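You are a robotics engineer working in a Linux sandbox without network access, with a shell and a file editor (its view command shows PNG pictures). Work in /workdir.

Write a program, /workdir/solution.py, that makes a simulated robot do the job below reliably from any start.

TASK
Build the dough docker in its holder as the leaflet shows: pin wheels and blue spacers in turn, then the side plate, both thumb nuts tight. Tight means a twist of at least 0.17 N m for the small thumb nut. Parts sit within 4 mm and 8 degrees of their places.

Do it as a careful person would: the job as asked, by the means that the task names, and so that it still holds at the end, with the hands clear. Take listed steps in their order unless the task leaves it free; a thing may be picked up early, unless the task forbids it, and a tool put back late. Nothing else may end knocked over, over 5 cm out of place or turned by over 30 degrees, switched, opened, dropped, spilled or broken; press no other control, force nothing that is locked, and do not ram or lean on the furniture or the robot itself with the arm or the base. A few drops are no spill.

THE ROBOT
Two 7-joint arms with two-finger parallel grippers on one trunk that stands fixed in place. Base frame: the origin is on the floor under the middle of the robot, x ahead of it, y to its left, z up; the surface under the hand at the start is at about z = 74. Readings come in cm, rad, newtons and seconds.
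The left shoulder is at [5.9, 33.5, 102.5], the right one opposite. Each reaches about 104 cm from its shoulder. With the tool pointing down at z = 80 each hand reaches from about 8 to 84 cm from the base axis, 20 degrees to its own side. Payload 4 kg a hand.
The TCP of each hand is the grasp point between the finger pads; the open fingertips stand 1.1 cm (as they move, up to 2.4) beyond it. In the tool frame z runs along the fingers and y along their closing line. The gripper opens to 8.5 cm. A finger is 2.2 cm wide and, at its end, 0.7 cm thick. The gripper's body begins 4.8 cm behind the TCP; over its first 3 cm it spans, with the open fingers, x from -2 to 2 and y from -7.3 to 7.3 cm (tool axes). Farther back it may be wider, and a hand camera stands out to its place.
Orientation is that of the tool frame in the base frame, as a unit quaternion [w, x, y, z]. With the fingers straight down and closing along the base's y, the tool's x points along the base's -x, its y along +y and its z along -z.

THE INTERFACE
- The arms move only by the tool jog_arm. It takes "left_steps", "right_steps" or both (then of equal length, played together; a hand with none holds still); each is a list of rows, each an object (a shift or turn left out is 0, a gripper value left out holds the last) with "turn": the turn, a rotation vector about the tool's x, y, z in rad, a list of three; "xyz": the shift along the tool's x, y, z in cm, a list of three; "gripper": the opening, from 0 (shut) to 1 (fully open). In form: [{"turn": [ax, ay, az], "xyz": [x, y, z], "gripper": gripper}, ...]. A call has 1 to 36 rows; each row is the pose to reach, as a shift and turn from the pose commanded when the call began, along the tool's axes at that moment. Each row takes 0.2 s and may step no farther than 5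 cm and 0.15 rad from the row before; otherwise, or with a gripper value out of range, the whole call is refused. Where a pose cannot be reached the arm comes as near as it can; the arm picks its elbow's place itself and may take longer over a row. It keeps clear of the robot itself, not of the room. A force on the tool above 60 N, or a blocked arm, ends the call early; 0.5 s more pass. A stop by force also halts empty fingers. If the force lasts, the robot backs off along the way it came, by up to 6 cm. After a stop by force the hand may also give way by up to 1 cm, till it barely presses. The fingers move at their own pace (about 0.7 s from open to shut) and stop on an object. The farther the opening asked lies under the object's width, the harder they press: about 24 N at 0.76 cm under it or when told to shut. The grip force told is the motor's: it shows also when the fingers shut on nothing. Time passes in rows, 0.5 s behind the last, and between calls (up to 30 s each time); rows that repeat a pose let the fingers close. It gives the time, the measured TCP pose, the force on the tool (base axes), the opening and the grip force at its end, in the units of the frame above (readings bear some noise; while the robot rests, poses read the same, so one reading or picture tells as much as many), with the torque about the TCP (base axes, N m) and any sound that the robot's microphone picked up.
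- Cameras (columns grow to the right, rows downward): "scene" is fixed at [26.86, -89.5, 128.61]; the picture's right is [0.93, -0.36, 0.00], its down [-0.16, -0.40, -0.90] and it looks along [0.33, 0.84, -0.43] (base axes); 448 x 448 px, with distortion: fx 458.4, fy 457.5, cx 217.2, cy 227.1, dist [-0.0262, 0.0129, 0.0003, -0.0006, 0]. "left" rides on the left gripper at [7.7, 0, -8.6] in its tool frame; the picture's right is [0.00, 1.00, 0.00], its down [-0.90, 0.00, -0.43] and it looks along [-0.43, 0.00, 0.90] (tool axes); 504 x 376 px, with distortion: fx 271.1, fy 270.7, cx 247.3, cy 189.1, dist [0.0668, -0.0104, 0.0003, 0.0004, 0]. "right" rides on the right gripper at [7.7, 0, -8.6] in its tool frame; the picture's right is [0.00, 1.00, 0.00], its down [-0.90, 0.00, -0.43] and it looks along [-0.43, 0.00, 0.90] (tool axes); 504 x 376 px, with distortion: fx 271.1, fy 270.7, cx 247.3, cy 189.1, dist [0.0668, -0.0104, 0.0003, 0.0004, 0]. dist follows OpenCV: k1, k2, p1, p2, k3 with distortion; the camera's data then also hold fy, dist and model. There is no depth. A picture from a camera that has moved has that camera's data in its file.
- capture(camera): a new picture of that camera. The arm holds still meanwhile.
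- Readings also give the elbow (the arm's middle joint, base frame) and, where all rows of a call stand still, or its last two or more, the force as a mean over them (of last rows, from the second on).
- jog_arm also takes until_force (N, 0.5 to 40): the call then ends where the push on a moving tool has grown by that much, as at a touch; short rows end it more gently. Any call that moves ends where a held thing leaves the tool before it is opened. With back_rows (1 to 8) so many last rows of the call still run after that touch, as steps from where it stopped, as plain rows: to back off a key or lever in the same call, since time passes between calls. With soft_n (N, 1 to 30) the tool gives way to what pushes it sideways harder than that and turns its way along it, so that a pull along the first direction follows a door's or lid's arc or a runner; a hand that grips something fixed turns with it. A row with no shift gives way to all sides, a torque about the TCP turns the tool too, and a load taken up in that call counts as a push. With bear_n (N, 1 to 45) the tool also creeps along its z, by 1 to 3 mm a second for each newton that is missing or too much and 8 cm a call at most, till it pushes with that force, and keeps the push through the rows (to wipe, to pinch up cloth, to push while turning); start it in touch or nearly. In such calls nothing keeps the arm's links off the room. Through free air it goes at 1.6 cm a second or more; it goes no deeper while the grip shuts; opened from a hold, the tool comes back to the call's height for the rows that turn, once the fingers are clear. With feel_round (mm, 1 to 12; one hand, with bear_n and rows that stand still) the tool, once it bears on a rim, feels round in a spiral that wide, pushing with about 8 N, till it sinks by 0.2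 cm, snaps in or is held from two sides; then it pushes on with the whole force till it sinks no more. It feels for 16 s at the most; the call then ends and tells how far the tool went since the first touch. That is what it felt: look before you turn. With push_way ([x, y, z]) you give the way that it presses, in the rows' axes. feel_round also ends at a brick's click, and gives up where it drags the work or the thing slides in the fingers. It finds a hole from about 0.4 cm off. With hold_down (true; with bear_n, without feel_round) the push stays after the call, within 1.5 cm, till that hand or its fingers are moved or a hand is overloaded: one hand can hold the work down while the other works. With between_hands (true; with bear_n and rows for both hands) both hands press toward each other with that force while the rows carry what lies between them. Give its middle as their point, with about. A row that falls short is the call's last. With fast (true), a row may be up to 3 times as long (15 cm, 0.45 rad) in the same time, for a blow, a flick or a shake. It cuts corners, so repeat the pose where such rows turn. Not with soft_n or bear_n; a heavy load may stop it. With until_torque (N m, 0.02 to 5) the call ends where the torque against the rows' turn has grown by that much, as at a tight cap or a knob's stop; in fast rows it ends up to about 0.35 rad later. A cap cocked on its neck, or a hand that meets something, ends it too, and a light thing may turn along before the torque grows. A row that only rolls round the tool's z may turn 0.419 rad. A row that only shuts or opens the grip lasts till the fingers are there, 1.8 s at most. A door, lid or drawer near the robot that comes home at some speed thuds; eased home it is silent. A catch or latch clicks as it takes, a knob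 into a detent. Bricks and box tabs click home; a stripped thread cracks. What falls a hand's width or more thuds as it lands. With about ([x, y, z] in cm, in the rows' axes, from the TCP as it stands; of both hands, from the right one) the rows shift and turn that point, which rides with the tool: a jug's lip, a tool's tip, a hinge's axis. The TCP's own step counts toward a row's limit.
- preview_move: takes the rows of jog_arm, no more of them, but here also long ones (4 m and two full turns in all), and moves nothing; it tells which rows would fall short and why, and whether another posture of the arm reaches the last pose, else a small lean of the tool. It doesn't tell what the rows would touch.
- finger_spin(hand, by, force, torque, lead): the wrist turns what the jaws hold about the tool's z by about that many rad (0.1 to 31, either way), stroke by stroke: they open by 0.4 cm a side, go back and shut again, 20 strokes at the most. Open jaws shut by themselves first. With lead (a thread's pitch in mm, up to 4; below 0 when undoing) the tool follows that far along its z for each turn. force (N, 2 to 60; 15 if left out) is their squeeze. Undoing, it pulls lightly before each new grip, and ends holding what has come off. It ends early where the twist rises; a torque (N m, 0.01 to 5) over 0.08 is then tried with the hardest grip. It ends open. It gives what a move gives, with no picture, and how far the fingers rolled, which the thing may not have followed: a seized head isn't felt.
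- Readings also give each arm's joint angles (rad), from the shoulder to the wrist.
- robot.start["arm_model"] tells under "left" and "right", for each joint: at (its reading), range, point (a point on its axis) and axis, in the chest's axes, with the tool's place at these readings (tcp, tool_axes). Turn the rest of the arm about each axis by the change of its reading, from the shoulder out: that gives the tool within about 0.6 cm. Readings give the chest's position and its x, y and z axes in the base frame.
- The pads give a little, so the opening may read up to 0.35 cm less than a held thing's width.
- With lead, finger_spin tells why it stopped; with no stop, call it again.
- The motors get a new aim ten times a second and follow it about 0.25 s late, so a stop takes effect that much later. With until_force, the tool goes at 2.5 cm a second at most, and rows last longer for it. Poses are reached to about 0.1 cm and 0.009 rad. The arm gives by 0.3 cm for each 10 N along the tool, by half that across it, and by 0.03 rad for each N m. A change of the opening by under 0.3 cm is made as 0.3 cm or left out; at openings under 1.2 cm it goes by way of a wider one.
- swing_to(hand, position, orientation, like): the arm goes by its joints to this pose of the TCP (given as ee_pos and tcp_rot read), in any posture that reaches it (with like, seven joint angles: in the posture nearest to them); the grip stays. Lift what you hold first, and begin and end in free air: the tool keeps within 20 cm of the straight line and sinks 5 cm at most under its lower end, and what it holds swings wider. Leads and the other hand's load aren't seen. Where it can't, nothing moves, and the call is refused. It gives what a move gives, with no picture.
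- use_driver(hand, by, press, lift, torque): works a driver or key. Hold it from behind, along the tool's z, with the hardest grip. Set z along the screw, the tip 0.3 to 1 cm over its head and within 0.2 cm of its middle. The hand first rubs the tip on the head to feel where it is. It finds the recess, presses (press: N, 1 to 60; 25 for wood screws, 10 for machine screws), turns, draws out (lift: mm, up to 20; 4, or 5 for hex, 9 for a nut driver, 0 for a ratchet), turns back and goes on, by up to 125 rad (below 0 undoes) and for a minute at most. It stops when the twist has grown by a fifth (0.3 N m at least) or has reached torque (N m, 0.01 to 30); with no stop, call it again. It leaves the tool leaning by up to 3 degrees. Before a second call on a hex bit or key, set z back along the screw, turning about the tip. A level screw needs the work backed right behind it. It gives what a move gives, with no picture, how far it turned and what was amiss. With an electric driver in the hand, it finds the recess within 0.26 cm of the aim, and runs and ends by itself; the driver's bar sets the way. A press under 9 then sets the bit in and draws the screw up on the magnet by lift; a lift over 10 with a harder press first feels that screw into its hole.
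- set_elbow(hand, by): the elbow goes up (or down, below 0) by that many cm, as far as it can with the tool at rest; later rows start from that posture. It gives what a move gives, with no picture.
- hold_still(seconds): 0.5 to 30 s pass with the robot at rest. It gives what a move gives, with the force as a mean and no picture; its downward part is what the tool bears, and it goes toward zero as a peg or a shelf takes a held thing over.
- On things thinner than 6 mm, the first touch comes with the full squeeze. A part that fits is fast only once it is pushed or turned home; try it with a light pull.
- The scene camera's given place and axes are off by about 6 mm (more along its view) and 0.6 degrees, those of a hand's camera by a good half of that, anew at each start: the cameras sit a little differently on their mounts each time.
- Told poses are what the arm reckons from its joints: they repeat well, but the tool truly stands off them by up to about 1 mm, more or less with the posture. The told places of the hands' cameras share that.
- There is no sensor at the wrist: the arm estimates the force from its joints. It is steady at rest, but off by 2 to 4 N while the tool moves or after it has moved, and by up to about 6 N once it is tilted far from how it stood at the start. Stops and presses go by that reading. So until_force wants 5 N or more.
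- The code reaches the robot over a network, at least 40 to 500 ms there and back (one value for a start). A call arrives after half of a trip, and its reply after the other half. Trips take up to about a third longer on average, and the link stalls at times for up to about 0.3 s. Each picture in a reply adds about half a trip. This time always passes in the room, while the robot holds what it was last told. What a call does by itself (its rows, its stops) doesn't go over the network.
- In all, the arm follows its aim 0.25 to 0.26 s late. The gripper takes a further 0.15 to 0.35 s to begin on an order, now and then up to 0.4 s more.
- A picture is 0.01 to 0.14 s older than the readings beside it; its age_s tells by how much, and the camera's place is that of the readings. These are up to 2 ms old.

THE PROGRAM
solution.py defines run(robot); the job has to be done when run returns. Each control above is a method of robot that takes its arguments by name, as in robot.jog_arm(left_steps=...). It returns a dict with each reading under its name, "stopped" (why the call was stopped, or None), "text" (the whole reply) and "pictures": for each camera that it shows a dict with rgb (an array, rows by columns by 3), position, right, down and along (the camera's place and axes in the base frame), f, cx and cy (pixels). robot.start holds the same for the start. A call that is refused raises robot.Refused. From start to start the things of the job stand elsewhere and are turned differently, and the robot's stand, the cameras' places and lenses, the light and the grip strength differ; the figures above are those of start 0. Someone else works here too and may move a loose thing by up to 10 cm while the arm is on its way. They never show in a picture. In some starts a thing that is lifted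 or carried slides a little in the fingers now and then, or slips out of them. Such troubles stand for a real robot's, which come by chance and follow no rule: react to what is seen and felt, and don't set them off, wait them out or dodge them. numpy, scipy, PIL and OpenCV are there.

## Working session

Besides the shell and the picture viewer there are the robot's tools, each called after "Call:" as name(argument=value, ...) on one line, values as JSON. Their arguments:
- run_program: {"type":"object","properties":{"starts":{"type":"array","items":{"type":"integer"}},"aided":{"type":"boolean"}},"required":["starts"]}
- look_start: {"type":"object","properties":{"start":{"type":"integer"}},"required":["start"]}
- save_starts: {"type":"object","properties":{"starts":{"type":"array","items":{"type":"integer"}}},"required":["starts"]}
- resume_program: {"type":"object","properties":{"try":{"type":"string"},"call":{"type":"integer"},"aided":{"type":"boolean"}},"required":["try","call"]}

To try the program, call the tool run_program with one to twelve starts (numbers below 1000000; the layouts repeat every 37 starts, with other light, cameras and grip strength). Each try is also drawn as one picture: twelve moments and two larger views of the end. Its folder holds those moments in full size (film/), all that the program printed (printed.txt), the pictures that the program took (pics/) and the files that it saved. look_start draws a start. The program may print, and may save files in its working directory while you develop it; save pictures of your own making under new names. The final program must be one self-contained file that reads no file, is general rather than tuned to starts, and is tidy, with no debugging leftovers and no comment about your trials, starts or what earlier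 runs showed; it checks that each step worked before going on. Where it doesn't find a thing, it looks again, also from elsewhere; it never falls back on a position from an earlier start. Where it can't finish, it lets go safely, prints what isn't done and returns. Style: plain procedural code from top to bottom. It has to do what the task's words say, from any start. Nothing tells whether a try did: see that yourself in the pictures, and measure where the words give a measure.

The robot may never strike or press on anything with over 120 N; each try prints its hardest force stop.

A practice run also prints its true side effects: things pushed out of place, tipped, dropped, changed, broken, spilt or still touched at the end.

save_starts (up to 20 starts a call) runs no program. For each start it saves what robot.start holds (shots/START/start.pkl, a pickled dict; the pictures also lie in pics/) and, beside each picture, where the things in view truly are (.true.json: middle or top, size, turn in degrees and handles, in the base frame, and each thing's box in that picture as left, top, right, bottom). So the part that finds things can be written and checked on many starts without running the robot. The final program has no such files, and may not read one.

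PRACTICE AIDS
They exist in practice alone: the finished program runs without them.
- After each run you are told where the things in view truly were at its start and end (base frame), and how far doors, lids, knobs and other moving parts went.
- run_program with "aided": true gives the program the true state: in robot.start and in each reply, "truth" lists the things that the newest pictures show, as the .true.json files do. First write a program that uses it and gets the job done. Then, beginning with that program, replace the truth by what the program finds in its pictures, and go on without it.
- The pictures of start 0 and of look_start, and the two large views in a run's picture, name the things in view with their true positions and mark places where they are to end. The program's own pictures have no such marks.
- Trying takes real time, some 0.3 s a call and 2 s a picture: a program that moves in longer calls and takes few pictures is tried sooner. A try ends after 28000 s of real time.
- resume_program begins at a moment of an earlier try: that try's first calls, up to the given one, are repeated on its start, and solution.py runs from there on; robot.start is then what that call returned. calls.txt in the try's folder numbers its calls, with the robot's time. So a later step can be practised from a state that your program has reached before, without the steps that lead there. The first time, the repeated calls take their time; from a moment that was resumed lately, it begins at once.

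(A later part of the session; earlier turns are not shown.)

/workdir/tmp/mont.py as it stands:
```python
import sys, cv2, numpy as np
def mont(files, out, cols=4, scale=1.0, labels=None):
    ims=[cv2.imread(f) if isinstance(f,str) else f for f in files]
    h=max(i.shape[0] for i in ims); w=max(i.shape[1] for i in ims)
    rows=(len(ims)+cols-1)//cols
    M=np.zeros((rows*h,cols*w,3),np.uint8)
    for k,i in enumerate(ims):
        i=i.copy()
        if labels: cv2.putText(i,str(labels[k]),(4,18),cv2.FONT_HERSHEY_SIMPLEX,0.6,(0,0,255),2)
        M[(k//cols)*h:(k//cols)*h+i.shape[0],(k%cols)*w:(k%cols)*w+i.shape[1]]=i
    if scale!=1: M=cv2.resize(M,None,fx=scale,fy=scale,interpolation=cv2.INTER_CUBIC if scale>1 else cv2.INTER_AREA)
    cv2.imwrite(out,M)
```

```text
wheels left 72.3 69 [49.6 31.2 88.8] [ 0.3 -0.  -0.1] [-0.21  0.32 -0.3   2.23  0.57  0.18 -0.56] 
wheels left 75.4 72 [56.7 29.6 90.9] [ 0.2 -0.3 -0.1] [-0.04  0.6  -0.17  1.49  0.12  1.06 -1.32] 
frame left 81.8 77 [64.5 -3.3 96.6] [-0.5 -0.2 -0.6] [ 0.39  1.05 -0.74  0.54  0.65  1.59  1.05] 
frame left 85.3 80 [56.7 -1.2 90.9] [-0.1  0.   0.5] [ 0.86  0.58  0.37  2.11  0.37 -0.46 -0.46] 
frame left 88.6 83 [61.6 -7.5 96.6] [-0.5  0.  -0.2] [ 0.61  0.98 -0.06  0.54  0.05  1.54 -1.25]

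start 18: the program ran to its end; ended at 115 s after 53 calls; force stops 0; side effects: none; picture: runs/011_start18/film.png
truly, at the start (base frame, cm): pin wheel middle [60.4, 29.9, 76.3], turned -94.0 degrees; spacer ring middle [59.2, -35.4, 76.2], turned -72.0 degrees; pin wheel middle [59.7, 20.5, 76.3], turned -87.0 degrees; spacer ring middle [60.9, -40.6, 76.2], turned -72.0 degrees; pin wheel middle [59.1, 11.0, 76.3], turned -80.0 degrees; spacer ring middle [62.6, -45.8, 76.2], turned -72.0 degrees; pin wheel middle [69.3, 29.3, 76.3], turned -73.0 degrees; spacer ring middle [54.0, -37.1, 76.2], turned -72.0 degrees; pin wheel middle [68.7, 19.8, 76.3], turned -66.0 degrees; spacer ring middle [55.7, -42.3, 76.2], turned -72.0 degrees; pin wheel middle [68.0, 10.4, 76.3], turned -59.0 degrees; spacer ring middle [57.4, -47.5, 76.2], turned -72.0 degrees; side plate middle [49.5, -44.3, 76.1], turned -72.0 degrees; small thumb nut middle [70.8, -57.0, 75.1], turned 122.0 degrees; small thumb nut middle [59.9, -53.4, 75.7], turned 54.0 degrees; docker frame middle [64.5, -10.7, 83.2], turned -90.0 degrees
truly, at the end (base frame, cm): pin wheel middle [60.4, 29.9, 76.3], turned -94.0 degrees; spacer ring middle [59.2, -35.4, 76.2], turned -72.0 degrees; pin wheel middle [59.7, 20.5, 76.3], turned -87.0 degrees; spacer ring middle [60.9, -40.6, 76.2], turned -72.0 degrees; pin wheel middle [59.1, 11.0, 76.3], turned -80.0 degrees; spacer ring middle [62.6, -45.8, 76.2], turned -72.0 degrees; pin wheel middle [69.3, 29.3, 76.3], turned -73.0 degrees; spacer ring middle [54.0, -37.1, 76.2], turned -72.0 degrees; pin wheel middle [68.7, 19.8, 76.3], turned -66.0 degrees; spacer ring middle [55.7, -42.3, 76.2], turned -72.0 degrees; pin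 wheel middle [68.0, 10.4, 76.3], turned -59.0 degrees; spacer ring middle [57.4, -47.5, 76.2], turned -72.0 degrees; side plate middle [49.5, -44.3, 76.1], turned -72.0 degrees; small thumb nut middle [70.8, -57.0, 75.1], turned 122.0 degrees; small thumb nut middle [59.9, -53.4, 75.7], turned 54.0 degrees; parts board middle [56.9, -47.7, 75.2], turned -72.0 degrees
survey right 17.1 12 [ 42. -48. 108.] [ 0.1 -0.3  0. ] [-0.59 -0.11  0.04  1.98 -0.38  0.87  0.82] 
survey right 19.8 14 [ 60. -50. 108.] [ 0.   0.3 -0.3] [-0.43  0.29 -0.02  1.54 -0.26  0.85  0.54] 
survey right 23.5 18 [ 58. -18. 108.] [-0.4  0.1  0.1] [ 0.32  0.23 -0.09  1.62  0.29  0.83 -0.54] 
survey right 26.2 21 [ 42. -15. 108.] [-0.2  0.3 -0.1] [ 0.49 -0.06 -0.21  1.94  0.41  0.89 -0.9 ] 
spacers right 30.3 24 [ 57.8 -39.   86.9] [ 0.2 -0.4 -0.3] [ 0.01  0.67  0.22  1.5  -0.16  0.99 -1.12] 
spacers right 34.2 28 [ 50.3 -40.2  83.6] [-0.1 -0.  -0.2] [-0.06  0.49  0.15  2.41  0.22 -0.36 -0.22] 
spacers right 38.1 31 [ 57.  -43.6  86.9] [-0.  -0.1 -0.5] [-0.57  0.77 -0.64  1.48  0.5   1.06  0.86] 
plate right 42.0 35 [ 45.1 -43.1  86.1] [-0.2 -0.   0. ] [-0.48  0.39 -0.28  2.12  0.25  0.45 -0.24] 
nut right 45.4 38 [ 68.2 -56.   84.9] [ 0.3  0.4 -0. ] [-0.44  1.04 -0.24  0.8   0.21  1.31 -0.09] 
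nut right 48.5 41 [ 64.  -56.1  82.6] [-0.4 -0.6  0.6] [-0.51  0.73 -0.19  1.74  0.52  0.2   0.17] 
nut right 51.6 44 [ 57.3 -52.4  85.5] [-0.2 -0.3  0.7] [-0.51  0.76 -0.26  1.4   0.21  1.   -0.15] 
nut right 55.0 47 [ 52.1 -52.1  82.1] [-0.6  0.2 -0.1] [-0.22  0.61  0.26  2.31  0.38 -0.45  0.23] 
frame right 59.7 51 [ 62.8 -14.2  96.8] [-0.2 -0.2  0.1] [ 0.46  0.76  0.32  1.   -0.22  1.41 -1.11] 
frame right 63.9 55 [ 55.5 -19.   90.9] [-0.9 -0.6 -0. ] [ 0.34  0.45  0.09  2.41  0.08 -0.62 -0.08] 
frame right 68.0 60 [ 64.2 -19.1  96.8] [-0.2  0.4  0.3] [ 0.01  0.81 -0.53  0.97  0.38  1.44  1.03] 
survey left 74.7 66 [ 42.  32. 108.] [ 0.4 -0.3 -0.1] [-0.47 -0.24 -0.38  2.07 -0.18  0.78  0.17] 
survey left 77.2 68 [ 58.  32. 108.] [ 0.7 -0.3 -0.6] [-0.39  0.19 -0.5   1.7   0.19  0.76 -0.18] 
survey left 81.0 72 [ 52.   5. 108.] [ 0.   0.6 -0.2] [ 0.32  0.32 -0.57  1.55  0.65  1.04 -1.1 ] 
wheels left 86.1 76 [64.  21.6 90.9] [0.7 0.2 0.7] [-0.16  0.92 -0.84  1.11  0.65  1.36  0.83] 
wheels left 90.3 79 [55.  22.2 87.5] [-0.  -0.7  0.3] [ 0.35  0.43  0.18  2.22  0.59 -0.12 -0.61] 
wheels left 94.2 83 [63.4 18.9 90.9] [-0.7 -0.6 -0.1] [ 0.15  0.78 -0.18  1.14  0.13  1.22 -1.31] 
frame left 101.7 88 [ 63.6 -12.3  96.2] [ 0.  -0.5  0.5] [ 0.5   1.04 -0.69  0.59  0.62  1.39  1.04] 
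frame left 105.6 91 [ 57.4 -10.4  90.9] [-0.1 -0.4  0.5] [ 0.89  0.65  0.28  1.9   0.42 -0.33 -0.51] 
frame left 109.5 94 [ 60.3 -16.2  96.2] [-0.2 -0.6  0.1] [ 0.73  0.96 -0.03  0.61  0.04  1.32 -1.25]

start 20: the program ran to its end; ended at 98 s after 53 calls; force stops 0; side effects: none; picture: runs/011_start20/film.png
truly, at the start (base frame, cm): pin wheel middle [65.8, 30.3, 76.3], turned -91.0 degrees; spacer ring middle [74.2, -34.8, 76.2], turned -89.0 degrees; pin wheel middle [65.7, 20.8, 76.3], turned -84.0 degrees; spacer ring middle [74.3, -40.3, 76.2], turned -89.0 degrees; pin wheel middle [65.6, 11.3, 76.3], turned -77.0 degrees; spacer ring middle [74.3, -45.8, 76.2], turned -89.0 degrees; pin wheel middle [74.8, 30.2, 76.3], turned -70.0 degrees; spacer ring middle [68.7, -34.9, 76.2], turned -89.0 degrees; pin wheel middle [74.7, 20.7, 76.3], turned -63.0 degrees; spacer ring middle [68.8, -40.4, 76.2], turned -89.0 degrees; pin wheel middle [74.6, 11.2, 76.3], turned -56.0 degrees; spacer ring middle [68.9, -45.9, 76.2], turned -89.0 degrees; side plate middle [62.3, -40.5, 76.1], turned -89.0 degrees; small thumb nut middle [50.2, -23.4, 74.7], turned -106.0 degrees; small thumb nut middle [59.7, -30.7, 75.1], turned -167.0 degrees
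truly, at the end (base frame, cm): pin wheel middle [65.8, 30.3, 76.3], turned -91.0 degrees; spacer ring middle [74.2, -34.8, 76.2], turned -89.0 degrees; pin wheel middle [65.7, 20.8, 76.3], turned -84.0 degrees; spacer ring middle [74.3, -40.3, 76.2], turned -89.0 degrees; pin wheel middle [65.6, 11.3, 76.3], turned -77.0 degrees; spacer ring middle [74.3, -45.8, 76.2], turned -89.0 degrees; pin wheel middle [74.8, 30.2, 76.3], turned -70.0 degrees; spacer ring middle [68.7, -34.9, 76.2], turned -89.0 degrees; pin wheel middle [74.7, 20.7, 76.3], turned -63.0 degrees; spacer ring middle [68.8, -40.4, 76.2], turned -89.0 degrees; pin wheel middle [74.6, 11.2, 76.3], turned -56.0 degrees; spacer ring middle [68.9, -45.9, 76.2], turned -89.0 degrees; side plate middle [62.3, -40.5, 76.1], turned -89.0 degrees; small thumb nut middle [50.2, -23.4, 74.7], turned -106.0 degrees; small thumb nut middle [59.7, -30.7, 75.1], turned -167.0 degrees
survey right 17.3 13 [ 42. -48. 108.] [-0.2 -0.2 -0.1] [-0.56 -0.11  0.07  1.99 -0.38  0.86  0.81] 
survey right 19.5 15 [ 60. -50. 108.] [ 0.1  0.5 -0.3] [-0.41  0.28  0.    1.55 -0.27  0.84  0.55] 
survey right 22.3 18 [ 58. -18. 108.] [-0.5  0.4 -0.1] [ 0.34  0.22 -0.06  1.63  0.29  0.82 -0.55] 
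survey right 24.4 20 [ 42. -15. 108.] [-0.3 -0.2 -0.2] [ 0.52 -0.06 -0.18  1.94  0.41  0.89 -0.9 ] 
spacers right 28.0 24 [ 70.9 -37.9  86.9] [-0.3 -0.3  0.2] [ 0.    0.97  0.21  0.88 -0.18  1.31 -1.15] 
spacers right 31.5 27 [ 63.5 -39.4  83.6] [-0.2  0.2 -0.3] [-0.09  0.63  0.03  2.    0.2  -0.09 -0.2 ] 
spacers right 34.8 30 [ 70.4 -42.6  86.9] [-0.1 -0.1 -0.1] [-0.33  1.03 -0.53  0.85  0.46  1.35  1.02] 
plate right 37.9 33 [ 57.8 -39.9  86.1] [ 0.5 -0.2  0.5] [-0.31  0.6  -0.27  1.73  0.26  0.64 -0.22] 
nut right 40.0 35 [ 47.5 -24.   84.5] [-0.2 -0.1 -0. ] [-0.04  0.57 -0.36  1.86  0.27  0.76 -0.25] 
nut right 42.3 37 [ 45.6 -26.   83.3] [-0.4 -0.2 -0.1] [-0.08  0.44 -0.31  2.25  0.63  0.21  0.03] 
nut right 44.8 40 [ 56.9 -30.8  84.9] [-0.1 -0.2 -0.7] [-0.16  0.71 -0.33  1.55  0.26  0.93 -0.21] 
nut right 47.4 43 [ 53.1 -32.5  82.6] [ 0.   0.3 -0.1] [ 0.12  0.52  0.16  2.26  0.67 -0.17 -0.04] 
frame right 52.1 47 [ 62.8 -14.2  96.8] [-0.8  0.3 -0.3] [ 0.29  0.76 -0.07  0.99  0.05  1.39 -1.27] 
frame right 55.6 51 [ 55.5 -19.   90.9] [-0.5  0.2 -0.3] [ 0.53  0.46  0.33  2.42  0.2  -0.64 -0.25] 
frame right 59.6 54 [ 64.2 -19.1  96.8] [ 0.1  0.2 -0.2] [-0.05  0.86 -0.72  0.96  0.52  1.48  0.96] 
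survey left 65.1 59 [ 42.  32. 108.] [-0.4 -0.5  0.3] [-0.47 -0.24 -0.38  2.06 -0.18  0.79  0.17] 
survey left 67.0 61 [ 58.  32. 108.] [0.2 0.2 0. ] [-0.38  0.19 -0.49  1.69  0.18  0.77 -0.18] 
survey left 69.5 64 [ 52.   5. 108.] [-0.3 -0.2 -0.3] [ 0.33  0.32 -0.56  1.55  0.65  1.04 -1.1 ] 
wheels left 73.0 68 [69.9 22.2 90.9] [-0.3  0.4 -0.7] [-0.08  1.05 -0.8   0.78  0.67  1.5   0.93] 
wheels left 76.4 71 [60.9 22.5 87.5] [-0.1  0.2 -0.2] [ 0.19  0.52  0.01  2.03  0.79 -0.01 -0.79] 
wheels left 79.7 75 [69.4 19.5 90.9] [-0.2  0.4  0.2] [ 0.13  0.95 -0.23  0.8   0.18  1.4  -1.3 ] 
frame left 86.6 80 [ 63.6 -12.3  96.2] [-0.1  0.  -0.6] [ 0.49  1.04 -0.73  0.6   0.66  1.39  1.02] 
frame left 89.9 84 [ 57.4 -10.4  90.9] [-0.1 -0.2  0.1] [ 0.9   0.65  0.3   1.91  0.44 -0.34 -0.53] 
frame left 93.2 87 [ 60.3 -16.2  96.2] [-0.3 -0.3 -0.3] [ 0.72  0.97 -0.06  0.61  0.06  1.33 -1.25]

start 22: the program ran to its end; ended at 95 s after 53 calls; force stops 0; side effects: none; picture: runs/011_start22/film.png
truly, at the start (base frame, cm): pin wheel middle [57.0, 21.0, 76.3], turned -76.0 degrees; spacer ring middle [72.5, -37.0, 76.2], turned -90.0 degrees; pin wheel middle [59.3, 11.8, 76.3], turned -69.0 degrees; spacer ring middle [72.5, -42.5, 76.2], turned -90.0 degrees; pin wheel middle [61.6, 2.5, 76.3], turned -62.0 degrees; spacer ring middle [72.5, -48.0, 76.2], turned -90.0 degrees; pin wheel middle [65.7, 23.2, 76.3], turned -55.0 degrees; spacer ring middle [67.0, -37.0, 76.2], turned -90.0 degrees; pin wheel middle [68.0, 13.9, 76.3], turned -48.0 degrees; spacer ring middle [67.0, -42.5, 76.2], turned -90.0 degrees; pin wheel middle [70.4, 4.7, 76.3], turned -41.0 degrees; spacer ring middle [67.0, -48.0, 76.2], turned -90.0 degrees; side plate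 middle [60.5, -42.5, 76.1], turned -90.0 degrees; small thumb nut middle [79.8, -66.8, 74.7], turned 36.0 degrees; small thumb nut middle [56.2, -57.2, 75.1], turned 46.0 degrees; parts board middle [66.5, -48.0, 75.2], turned -90.0 degrees
truly, at the end (base frame, cm): pin wheel middle [57.0, 21.0, 76.3], turned -76.0 degrees; spacer ring middle [72.5, -37.0, 76.2], turned -90.0 degrees; pin wheel middle [59.3, 11.8, 76.3], turned -69.0 degrees; spacer ring middle [72.5, -42.5, 76.2], turned -90.0 degrees; pin wheel middle [61.6, 2.5, 76.3], turned -62.0 degrees; spacer ring middle [72.5, -48.0, 76.2], turned -90.0 degrees; pin wheel middle [65.7, 23.2, 76.3], turned -55.0 degrees; spacer ring middle [67.0, -37.0, 76.2], turned -90.0 degrees; pin wheel middle [68.0, 13.9, 76.3], turned -48.0 degrees; spacer ring middle [67.0, -42.5, 76.2], turned -90.0 degrees; pin wheel middle [70.4, 4.7, 76.3], turned -41.0 degrees; spacer ring middle [67.0, -48.0, 76.2], turned -90.0 degrees; side plate middle [60.5, -42.5, 76.1], turned -90.0 degrees; small thumb nut middle [79.8, -66.8, 74.7], turned 36.0 degrees; small thumb nut middle [56.2, -57.2, 75.1], turned 46.0 degrees; parts board middle [66.5, -48.0, 75.2], turned -90.0 degrees
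survey right 17.4 13 [ 42. -48. 108.] [ 0.  -0.5  0.3] [-0.53 -0.11  0.09  1.98 -0.38  0.87  0.81] 
survey right 19.6 15 [ 60. -50. 108.] [0.4 0.2 0. ] [-0.43  0.29 -0.02  1.54 -0.26  0.85  0.54] 
survey right 22.4 19 [ 58. -18. 108.] [-0.5  0.6 -0.4] [ 0.32  0.23 -0.08  1.62  0.29  0.83 -0.55] 
survey right 24.4 21 [ 42. -15. 108.] [-0.4 -0.2 -0.5] [ 0.5  -0.06 -0.2   1.94  0.41  0.89 -0.9 ] 
spacers right 28.0 24 [ 69.2 -40.1  86.9] [-0.1 -0.2 -0.1] [-0.03  0.93  0.22  0.96 -0.18  1.26 -1.13] 
spacers right 31.2 27 [ 61.7 -41.3  83.6] [-0.   0.2  0.3] [-0.13  0.61  0.03  2.04  0.2  -0.11 -0.2 ] 
spacers right 34.5 31 [ 68.5 -44.7  86.9] [ 0.5  0.  -0.7] [-0.39  0.99 -0.53  0.94  0.46  1.31  1.  ] 
plate right 37.5 33 [ 56.  -41.7  86.1] [ 0.2 -0.5  0.4] [-0.35  0.57 -0.25  1.78  0.24  0.61 -0.21] 
nut right 40.3 36 [ 75.3 -64.7  83.5] [-0.5 -0.  -0.4] [-0.48  1.14 -0.16  0.65  0.17  1.12 -0.06] 
nut right 42.5 38 [ 73.1 -65.4  82.2] [-0.2 -0.   0.2] [-0.58  0.96 -0.24  1.24  0.36  0.48  0.38] 
nut right 45.0 41 [ 53.7 -56.   84.9] [-0.6  0.6 -0.1] [-0.55  0.72 -0.16  1.48  0.13  0.95 -0.1 ] 
nut right 47.4 45 [ 49.5 -55.7  82.6] [-0.7  0.2 -0.3] [-0.48  0.54  0.03  2.19  0.46 -0.1   0.18] 
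frame right 50.8 48 [ 68.1 -19.   96.8] [-0.8  0.5 -0. ] [ 0.28  0.87  0.17  0.76 -0.13  1.52 -1.18] 
frame right 54.4 52 [ 60.3 -23.1  90.9] [ 0.   0.3 -0.1] [ 0.35  0.5   0.23  2.3   0.18 -0.55 -0.21] 
frame right 57.9 55 [ 69.  -24.1  96.8] [ 0.   0.1 -0.6] [-0.05  0.94 -0.61  0.74  0.48  1.56  1.03] 
survey left 63.1 60 [ 42.  32. 108.] [ 0.4 -0.3  0. ] [-0.48 -0.24 -0.38  2.07 -0.18  0.79  0.18] 
survey left 65.1 62 [ 58.  32. 108.] [ 0.2  0.3 -0.6] [-0.39  0.19 -0.5   1.7   0.18  0.77 -0.18] 
survey left 67.7 65 [ 52.   5. 108.] [ 0.2 -0.6 -0.7] [ 0.32  0.32 -0.56  1.55  0.65  1.04 -1.1 ] 
wheels left 71.3 69 [63.6 14.3 90.9] [-0.1  0.2  0.4] [-0.03  0.96 -0.86  1.04  0.68  1.39  0.84] 
wheels left 74.6 73 [54.8 16.  87.5] [-0.2  0.4 -0.1] [ 0.45  0.45  0.15  2.17  0.71 -0.11 -0.72] 
wheels left 77.9 76 [62.7 11.7 90.9] [-0.3 -0.4 -0.1] [ 0.27  0.82 -0.19  1.06  0.15  1.26 -1.31] 
frame left 84.3 81 [ 67.6 -16.4  95.6] [-0.3 -0.1 -0. ] [ 0.51  1.07 -0.67  0.58  0.64  1.2   1.03] 
frame left 87.6 85 [ 62.4 -15.3  90.9] [0.1 0.1 0.5] [ 0.79  0.75  0.13  1.65  0.42 -0.18 -0.48] 
frame left 90.8 88 [ 64.2 -20.3  95.6] [-0.3  0.1 -0.2] [ 0.74  1.   -0.02  0.61  0.04  1.13 -1.25]

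start 36: the program ran to its end; ended at 97 s after 53 calls; force stops 0; side effects: none; picture: runs/011_start36/film.png
truly, at the start (base frame, cm): pin wheel middle [66.7, 30.8, 76.3], turned -88.0 degrees; spacer ring middle [68.4, -25.9, 76.2], turned -91.0 degrees; pin wheel middle [67.0, 21.3, 76.3], turned -81.0 degrees; spacer ring middle [68.3, -31.4, 76.2], turned -91.0 degrees; pin wheel middle [67.4, 11.8, 76.3], turned -74.0 degrees; spacer ring middle [68.2, -36.9, 76.2], turned -91.0 degrees; pin wheel middle [75.7, 31.1, 76.3], turned -67.0 degrees; spacer ring middle [62.9, -25.8, 76.2], turned -91.0 degrees; pin wheel middle [76.0, 21.6, 76.3], turned -60.0 degrees; spacer ring middle [62.8, -31.3, 76.2], turned -91.0 degrees; pin wheel middle [76.4, 12.1, 76.3], turned -53.0 degrees; spacer ring middle [62.7, -36.8, 76.2], turned -91.0 degrees; side plate middle [56.3, -31.2, 76.1], turned -91.0 degrees; small thumb nut middle [67.8, -59.0, 74.7], turned -39.0 degrees; small thumb nut middle [72.3, -45.5, 75.2], turned -98.0 degrees; parts board middle [62.2, -36.8, 75.2], turned -91.0 degrees
truly, at the end (base frame, cm): pin wheel middle [66.7, 30.8, 76.3], turned -88.0 degrees; spacer ring middle [68.4, -25.9, 76.2], turned -91.0 degrees; pin wheel middle [67.0, 21.3, 76.3], turned -81.0 degrees; spacer ring middle [68.3, -31.4, 76.2], turned -91.0 degrees; pin wheel middle [67.4, 11.8, 76.3], turned -74.0 degrees; spacer ring middle [68.2, -36.9, 76.2], turned -91.0 degrees; pin wheel middle [75.7, 31.1, 76.3], turned -67.0 degrees; spacer ring middle [62.9, -25.8, 76.2], turned -91.0 degrees; pin wheel middle [76.0, 21.6, 76.3], turned -60.0 degrees; spacer ring middle [62.8, -31.3, 76.2], turned -91.0 degrees; pin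 wheel middle [76.4, 12.1, 76.3], turned -53.0 degrees; spacer ring middle [62.7, -36.8, 76.2], turned -91.0 degrees; side plate middle [56.3, -31.2, 76.1], turned -91.0 degrees; small thumb nut middle [67.8, -59.0, 74.7], turned -39.0 degrees; small thumb nut middle [72.3, -45.5, 75.2], turned -98.0 degrees; parts board middle [62.2, -36.8, 75.2], turned -91.0 degrees
survey right 17.0 13 [ 42. -48. 108.] [-0.1  0.   0.2] [-0.59 -0.11  0.04  1.98 -0.39  0.87  0.83] 
survey right 19.1 16 [ 60. -50. 108.] [0.5 0.1 0. ] [-0.44  0.29 -0.02  1.54 -0.26  0.85  0.54] 
survey right 22.1 19 [ 58. -18. 108.] [-0.3  0.2 -0.6] [ 0.32  0.23 -0.09  1.62  0.29  0.83 -0.54] 
survey right 24.1 21 [ 42. -15. 108.] [-0.3 -0.1 -0.4] [ 0.49 -0.06 -0.21  1.94  0.41  0.89 -0.9 ] 
spacers right 27.4 25 [ 64.6 -29.   86.9] [ 0.3 -0.  -0.3] [ 0.12  0.81  0.12  1.22 -0.1   1.12 -1.17] 
spacers right 30.6 28 [ 57.4 -31.6  83.6] [-0.1  0.2  0. ] [ 0.12  0.55  0.13  2.2   0.32 -0.22 -0.34] 
spacers right 33.8 32 [ 64.7 -33.7  86.9] [-0.7 -0.5  0.2] [-0.33  0.91 -0.67  1.2   0.55  1.21  0.89] 
plate right 36.9 35 [ 51.7 -31.4  86.1] [-0.4 -0.2  0.2] [-0.24  0.5  -0.37  1.95  0.35  0.55 -0.33] 
nut right 39.5 38 [ 65.3 -57.9  84.5] [-0.5 -0.3 -0.3] [-0.5   1.   -0.27  0.94  0.24  1.24 -0.12] 
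nut right 41.9 41 [ 61.  -57.8  82.2] [-0.4  0.6  0.3] [-0.55  0.71 -0.17  1.81  0.58  0.16  0.1 ] 
nut right 44.9 43 [ 69.6 -45.   85. ] [-0.6 -0.4  0.4] [-0.28  0.99 -0.24  0.92  0.21  1.25 -0.1 ] 
nut right 47.5 46 [ 65.5 -45.8  82.7] [-0.4 -0.5  0.2] [-0.34  0.7  -0.17  1.79  0.54  0.17  0.15] 
frame right 52.7 51 [62.7 -9.3 96.8] [ 0.2 -0.2 -0.1] [ 0.36  0.81 -0.08  0.89  0.06  1.45 -1.27] 
frame right 56.1 54 [ 55.7 -14.6  90.9] [-0.1 -0.1 -0.5] [ 0.63  0.48  0.37  2.37  0.25 -0.61 -0.3 ] 
frame right 59.9 57 [ 64.5 -14.2  96.8] [-0.5 -0.   0.2] [ 0.04  0.9  -0.76  0.88  0.57  1.52  0.96] 
survey left 65.3 61 [ 42.  32. 108.] [-0.1  0.   0.1] [-0.5  -0.24 -0.4   2.06 -0.2   0.79  0.2 ] 
survey left 67.2 63 [ 58.  32. 108.] [ 0.2 -0.1 -0.8] [-0.41  0.2  -0.53  1.69  0.2   0.77 -0.19] 
survey left 69.6 65 [ 52.   5. 108.] [ 0.3 -0.1 -0.1] [ 0.34  0.32 -0.54  1.55  0.64  1.03 -1.09] 
wheels left 73.2 68 [71.2 22.9 90.9] [-0.2 -0.  -0.3] [-0.07  1.08 -0.8   0.71  0.68  1.53  0.96] 
wheels left 76.4 70 [62.2 23.1 87.5] [-0.3  0.3  0.7] [ 0.13  0.54 -0.06  1.99  0.79  0.03 -0.78] 
wheels left 79.7 73 [70.8 20.2 90.9] [ 0.  -0.6 -0.1] [ 0.12  0.99 -0.22  0.72  0.19  1.44 -1.3 ] 
frame left 86.3 77 [64.  -7.8 96.5] [ 0.4  0.2 -0. ] [ 0.45  1.03 -0.67  0.57  0.59  1.48  1.05] 
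frame left 89.7 80 [57.  -5.7 90.9] [-0.5 -0.1  0.2] [ 0.86  0.61  0.3   2.01  0.35 -0.39 -0.44] 
frame left 93.2 83 [ 60.9 -11.9  96.5] [ 0.3 -0.6  0.3] [ 0.69  0.97  0.    0.58  0.    1.44 -1.24]
```

```bash
cd /workdir; ls runs; cat runs/*_start10/printed.txt
```

```text
003_start0
004_start0
005_start0
006_start0
007_start0
008_start0
009_start0
010_start0
011_start10
011_start11
011_start16
011_start17
011_start18
011_start20
011_start22
011_start36
011_start4
011_start5
011_start6
011_start7
survey right 16.9 12 [ 42. -48. 108.] [ 0.2  0.  -0.2] [-0.55 -0.11  0.08  1.98 -0.38  0.87  0.82] 
survey right 18.8 14 [ 60. -50. 108.] [ 0.4  0.2 -0.6] [-0.41  0.29  0.01  1.54 -0.28  0.85  0.56] 
survey right 21.5 17 [ 58. -18. 108.] [-0.1  0.2 -0.3] [ 0.34  0.23 -0.05  1.62  0.28  0.83 -0.53] 
survey right 23.4 19 [ 42. -15. 108.] [-0.9 -0.1 -0.4] [ 0.52 -0.06 -0.18  1.94  0.41  0.89 -0.9 ] 
spacers right 27.2 23 [ 72.2 -45.3  86.9] [-0.2  0.   0.3] [-0.11  1.05  0.26  0.72 -0.24  1.4  -1.14] 
spacers right 30.3 26 [ 64.7 -46.   83.6] [-0.3  0.3 -0.1] [-0.22  0.66  0.01  1.92  0.11 -0.04 -0.11] 
spacers right 33.4 30 [ 71.2 -49.9  86.9] [0.2 0.2 0.1] [-0.38  1.09 -0.45  0.68  0.4   1.43  1.08] 
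plate right 36.4 32 [ 59.3 -44.   86.1] [-0.2 -0.1  0.5] [-0.32  0.63 -0.18  1.65  0.17  0.68 -0.14] 
nut right 38.4 35 [ 62.3 -61.8  85.5] [-0.3 -0.1 -0.4] [-0.53  0.94 -0.13  0.99  0.11  1.21 -0.06] 
nut right 41.0 38 [ 57.2 -61.   82.1] [ 0.1  0.5 -0.2] [-0.43  0.68  0.12  2.03  0.39 -0.23  0.22] 
nut right 43.5 41 [ 69.5 -60.7  85.2] [ 0.5  0.7 -0.5] [-0.44  1.05 -0.1   0.76  0.09  1.26 -0.04] 
nut right 45.9 44 [ 65.  -60.4  82.1] [ 0.5 -0.1  0.4] [-0.45  0.76 -0.01  1.79  0.36 -0.06  0.27] 
frame right 49.9 49 [ 72.3 -19.2  96.6] [-0.1  0.2 -0.4] [ 0.27  0.93  0.22  0.64 -0.18  1.5  -1.17] 
frame right 53.2 52 [ 65.3 -23.   90.9] [-0.8 -0.1  0.1] [ 0.27  0.55  0.14  2.14  0.15 -0.45 -0.18] 
frame right 56.5 55 [ 73.2 -24.2  96.6] [-0.1  0.4  0.1] [-0.03  0.99 -0.58  0.63  0.49  1.52  1.06] 
survey left 61.6 61 [ 42.  32. 108.] [0.1 0.  0.1] [-0.48 -0.24 -0.39  2.06 -0.18  0.79  0.17] 
survey left 63.5 63 [ 58.  32. 108.] [ 0.3  0.3 -0.5] [-0.4   0.19 -0.51  1.69  0.19  0.77 -0.19] 
survey left 66.0 66 [ 52.   5. 108.] [ 0.  -0.1  0.1] [ 0.32  0.32 -0.57  1.55  0.65  1.04 -1.1 ] 
wheels left 69.5 69 [72.5 17.7 90.8] [ 0.   0.3 -0.5] [-0.01  1.08 -0.81  0.73  0.71  1.44  0.95] 
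wheels left 72.7 72 [64.7 18.3 87.5] [-0.6  0.2 -0.4] [ 0.12  0.6  -0.17  1.87  0.82  0.13 -0.78] 
wheels left 75.8 75 [71.9 15.1 90.8] [ 0.3 -0.2 -0.3] [ 0.18  0.99 -0.28  0.73  0.25  1.36 -1.32] 
frame left 81.9 80 [ 71.8 -15.9  95.1] [-0.2  0.1 -0.3] [ 0.46  1.09 -0.7   0.61  0.71  1.07  1.  ] 
frame left 85.1 83 [ 67.2 -15.6  90.9] [-0.3 -0.1 -0.1] [ 0.7   0.82  0.06  1.5   0.56 -0.08 -0.59] 
frame left 88.2 86 [ 68.6 -20.   95.1] [-0.   0.   0.2] [ 0.68  1.02 -0.11  0.63  0.13  1.   -1.28] 
```

```bash
cd /workdir; cat > tmp/ds.py <<'E'
import pickle,glob,sys,numpy as np,cv2
sys.path.insert(0,'/workdir/tmp')
from mont import mont
np.set_printoptions(precision=2,suppress=True,linewidth=200)
STARTS=[4,5,6,7,10,11,16,17,18,20,22,36]
def data(s): return pickle.load(open(glob.glob(f'/workdir/runs/011_start{s}/data.pkl')[0],'rb'))
def bgr(v): return v['p']['rgb'][...,::-1].copy()
E
python3 - <<'E'
import sys; sys.path.insert(0,'tmp')
from ds import *
D=data(6)['views']; mont([bgr(v) for v in D],'tmp/a.png',6,.66,[f"{i} {v['tag']} {v['h']}" for i,v in enumerate(D)])
D=data(7)['views']; mont([bgr(v) for v in D],'tmp/b.png',6,.66,[f"{i} {v['tag']} {v['h']}" for i,v in enumerate(D)])
E
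```

```text
(no output)
```

View /workdir/tmp/a.png

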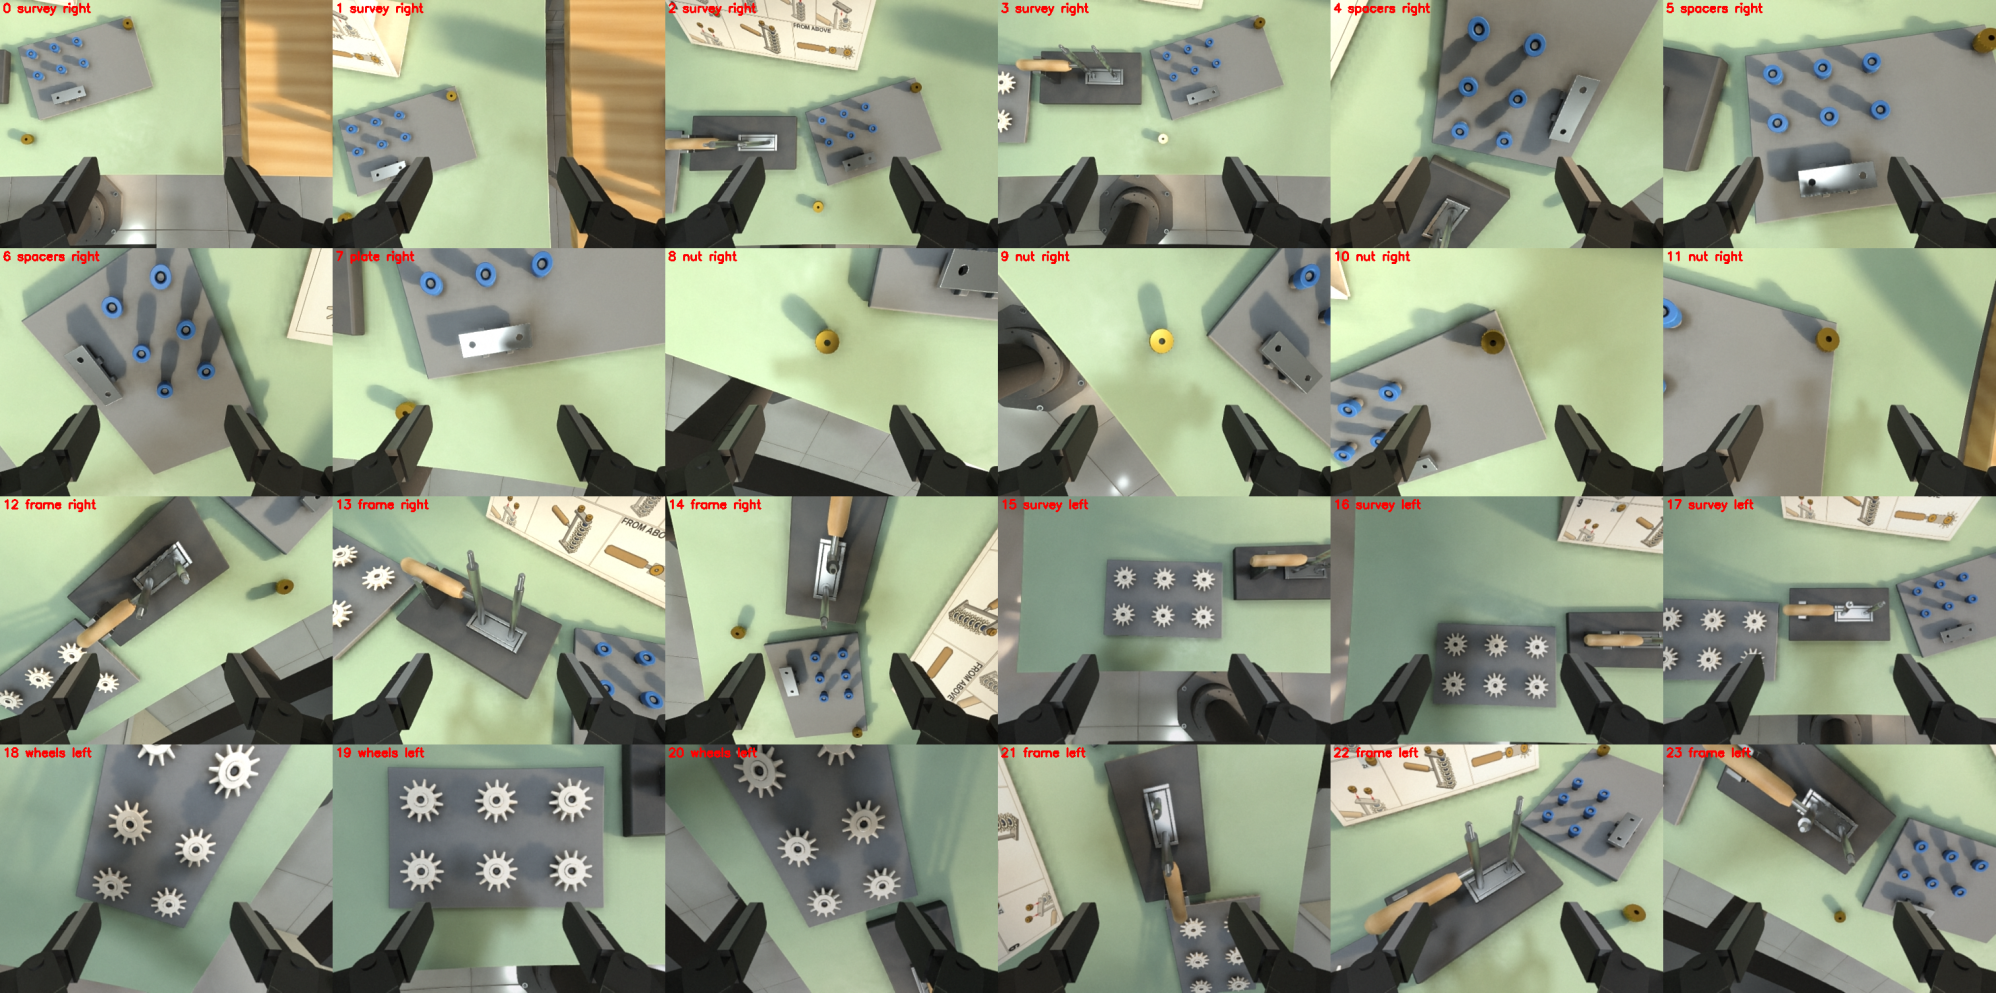

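View /workdir/tmp/b.png

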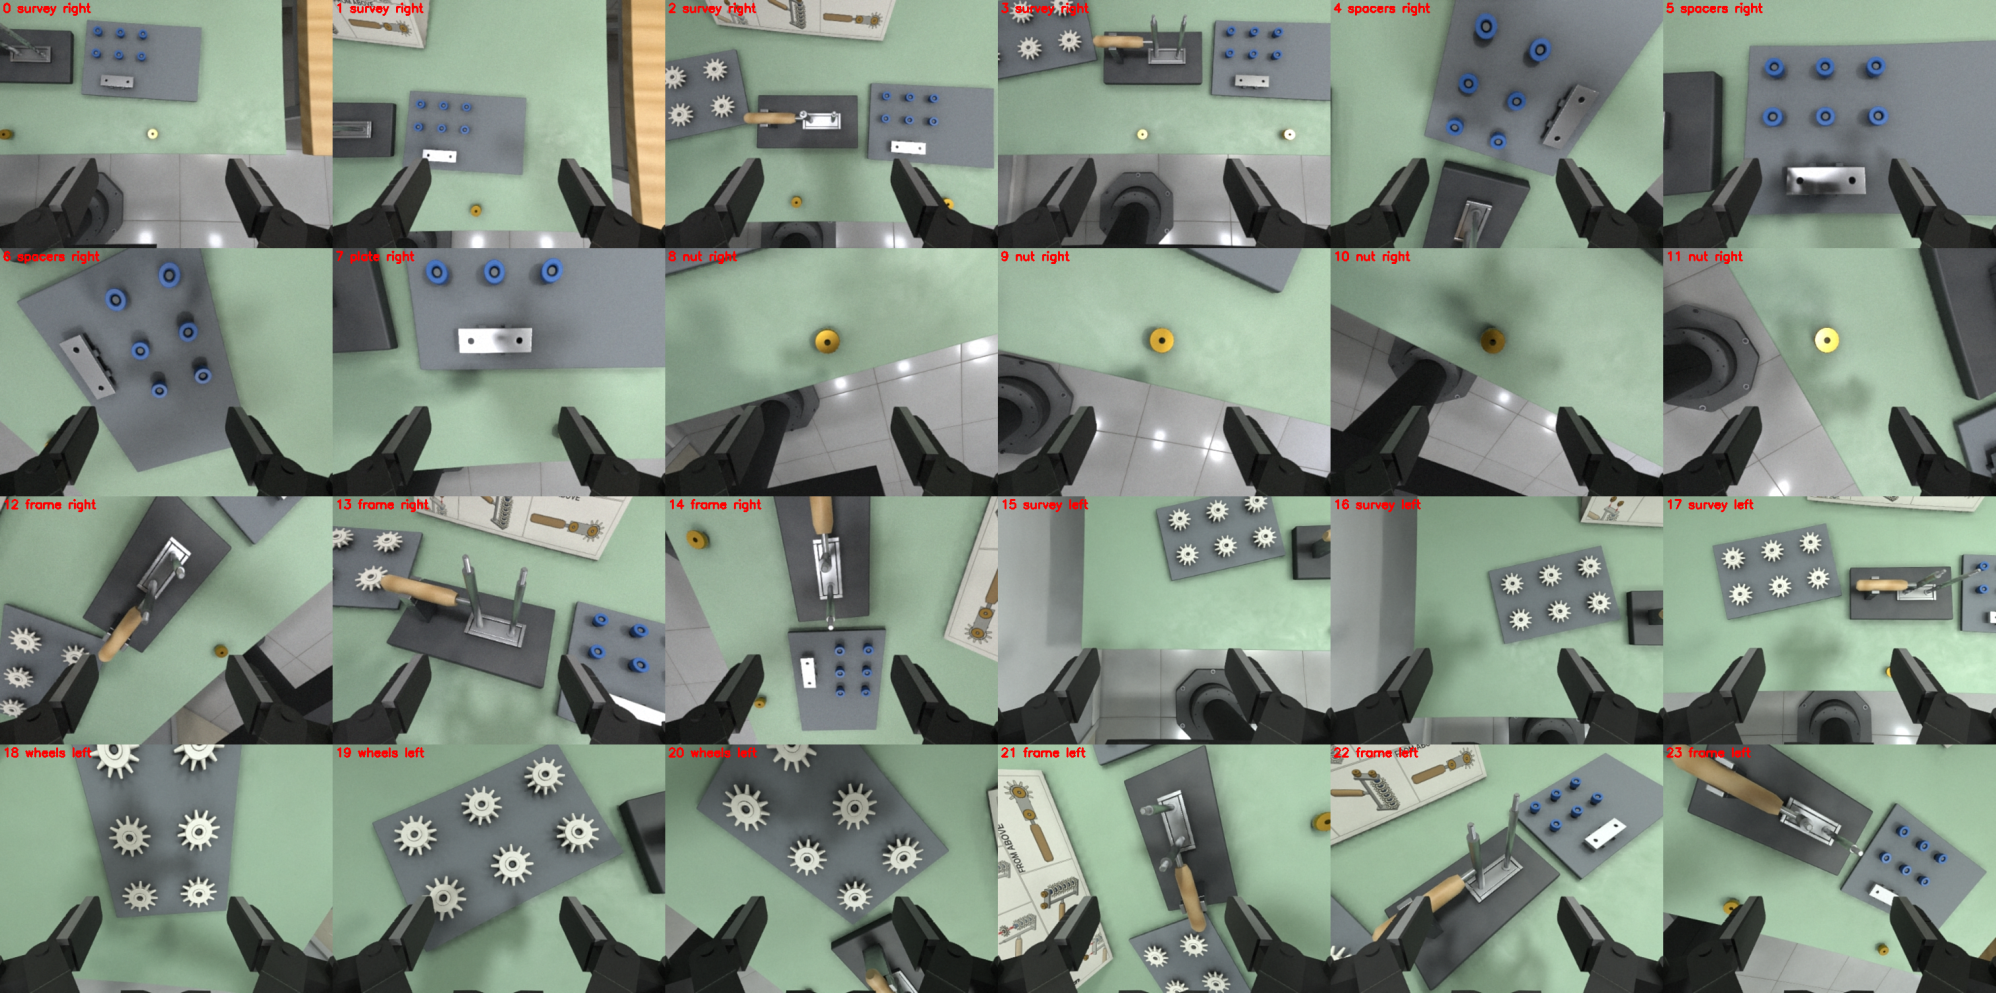

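```bash
cd /workdir; python3 - <<'E'
import sys; sys.path.insert(0,'tmp')
from ds import *
ims=[];lab=[]
for s in STARTS:
    for v in data(s)['views']:
        if v['tag']=='nut': ims.append(cv2.resize(bgr(v)[100:184,205:289],None,fx=2.8,fy=2.8,interpolation=cv2.INTER_CUBIC)); lab.append(s)
mont(ims,'tmp/a.png',8,1,lab)
E
```

```text
(no output)
```

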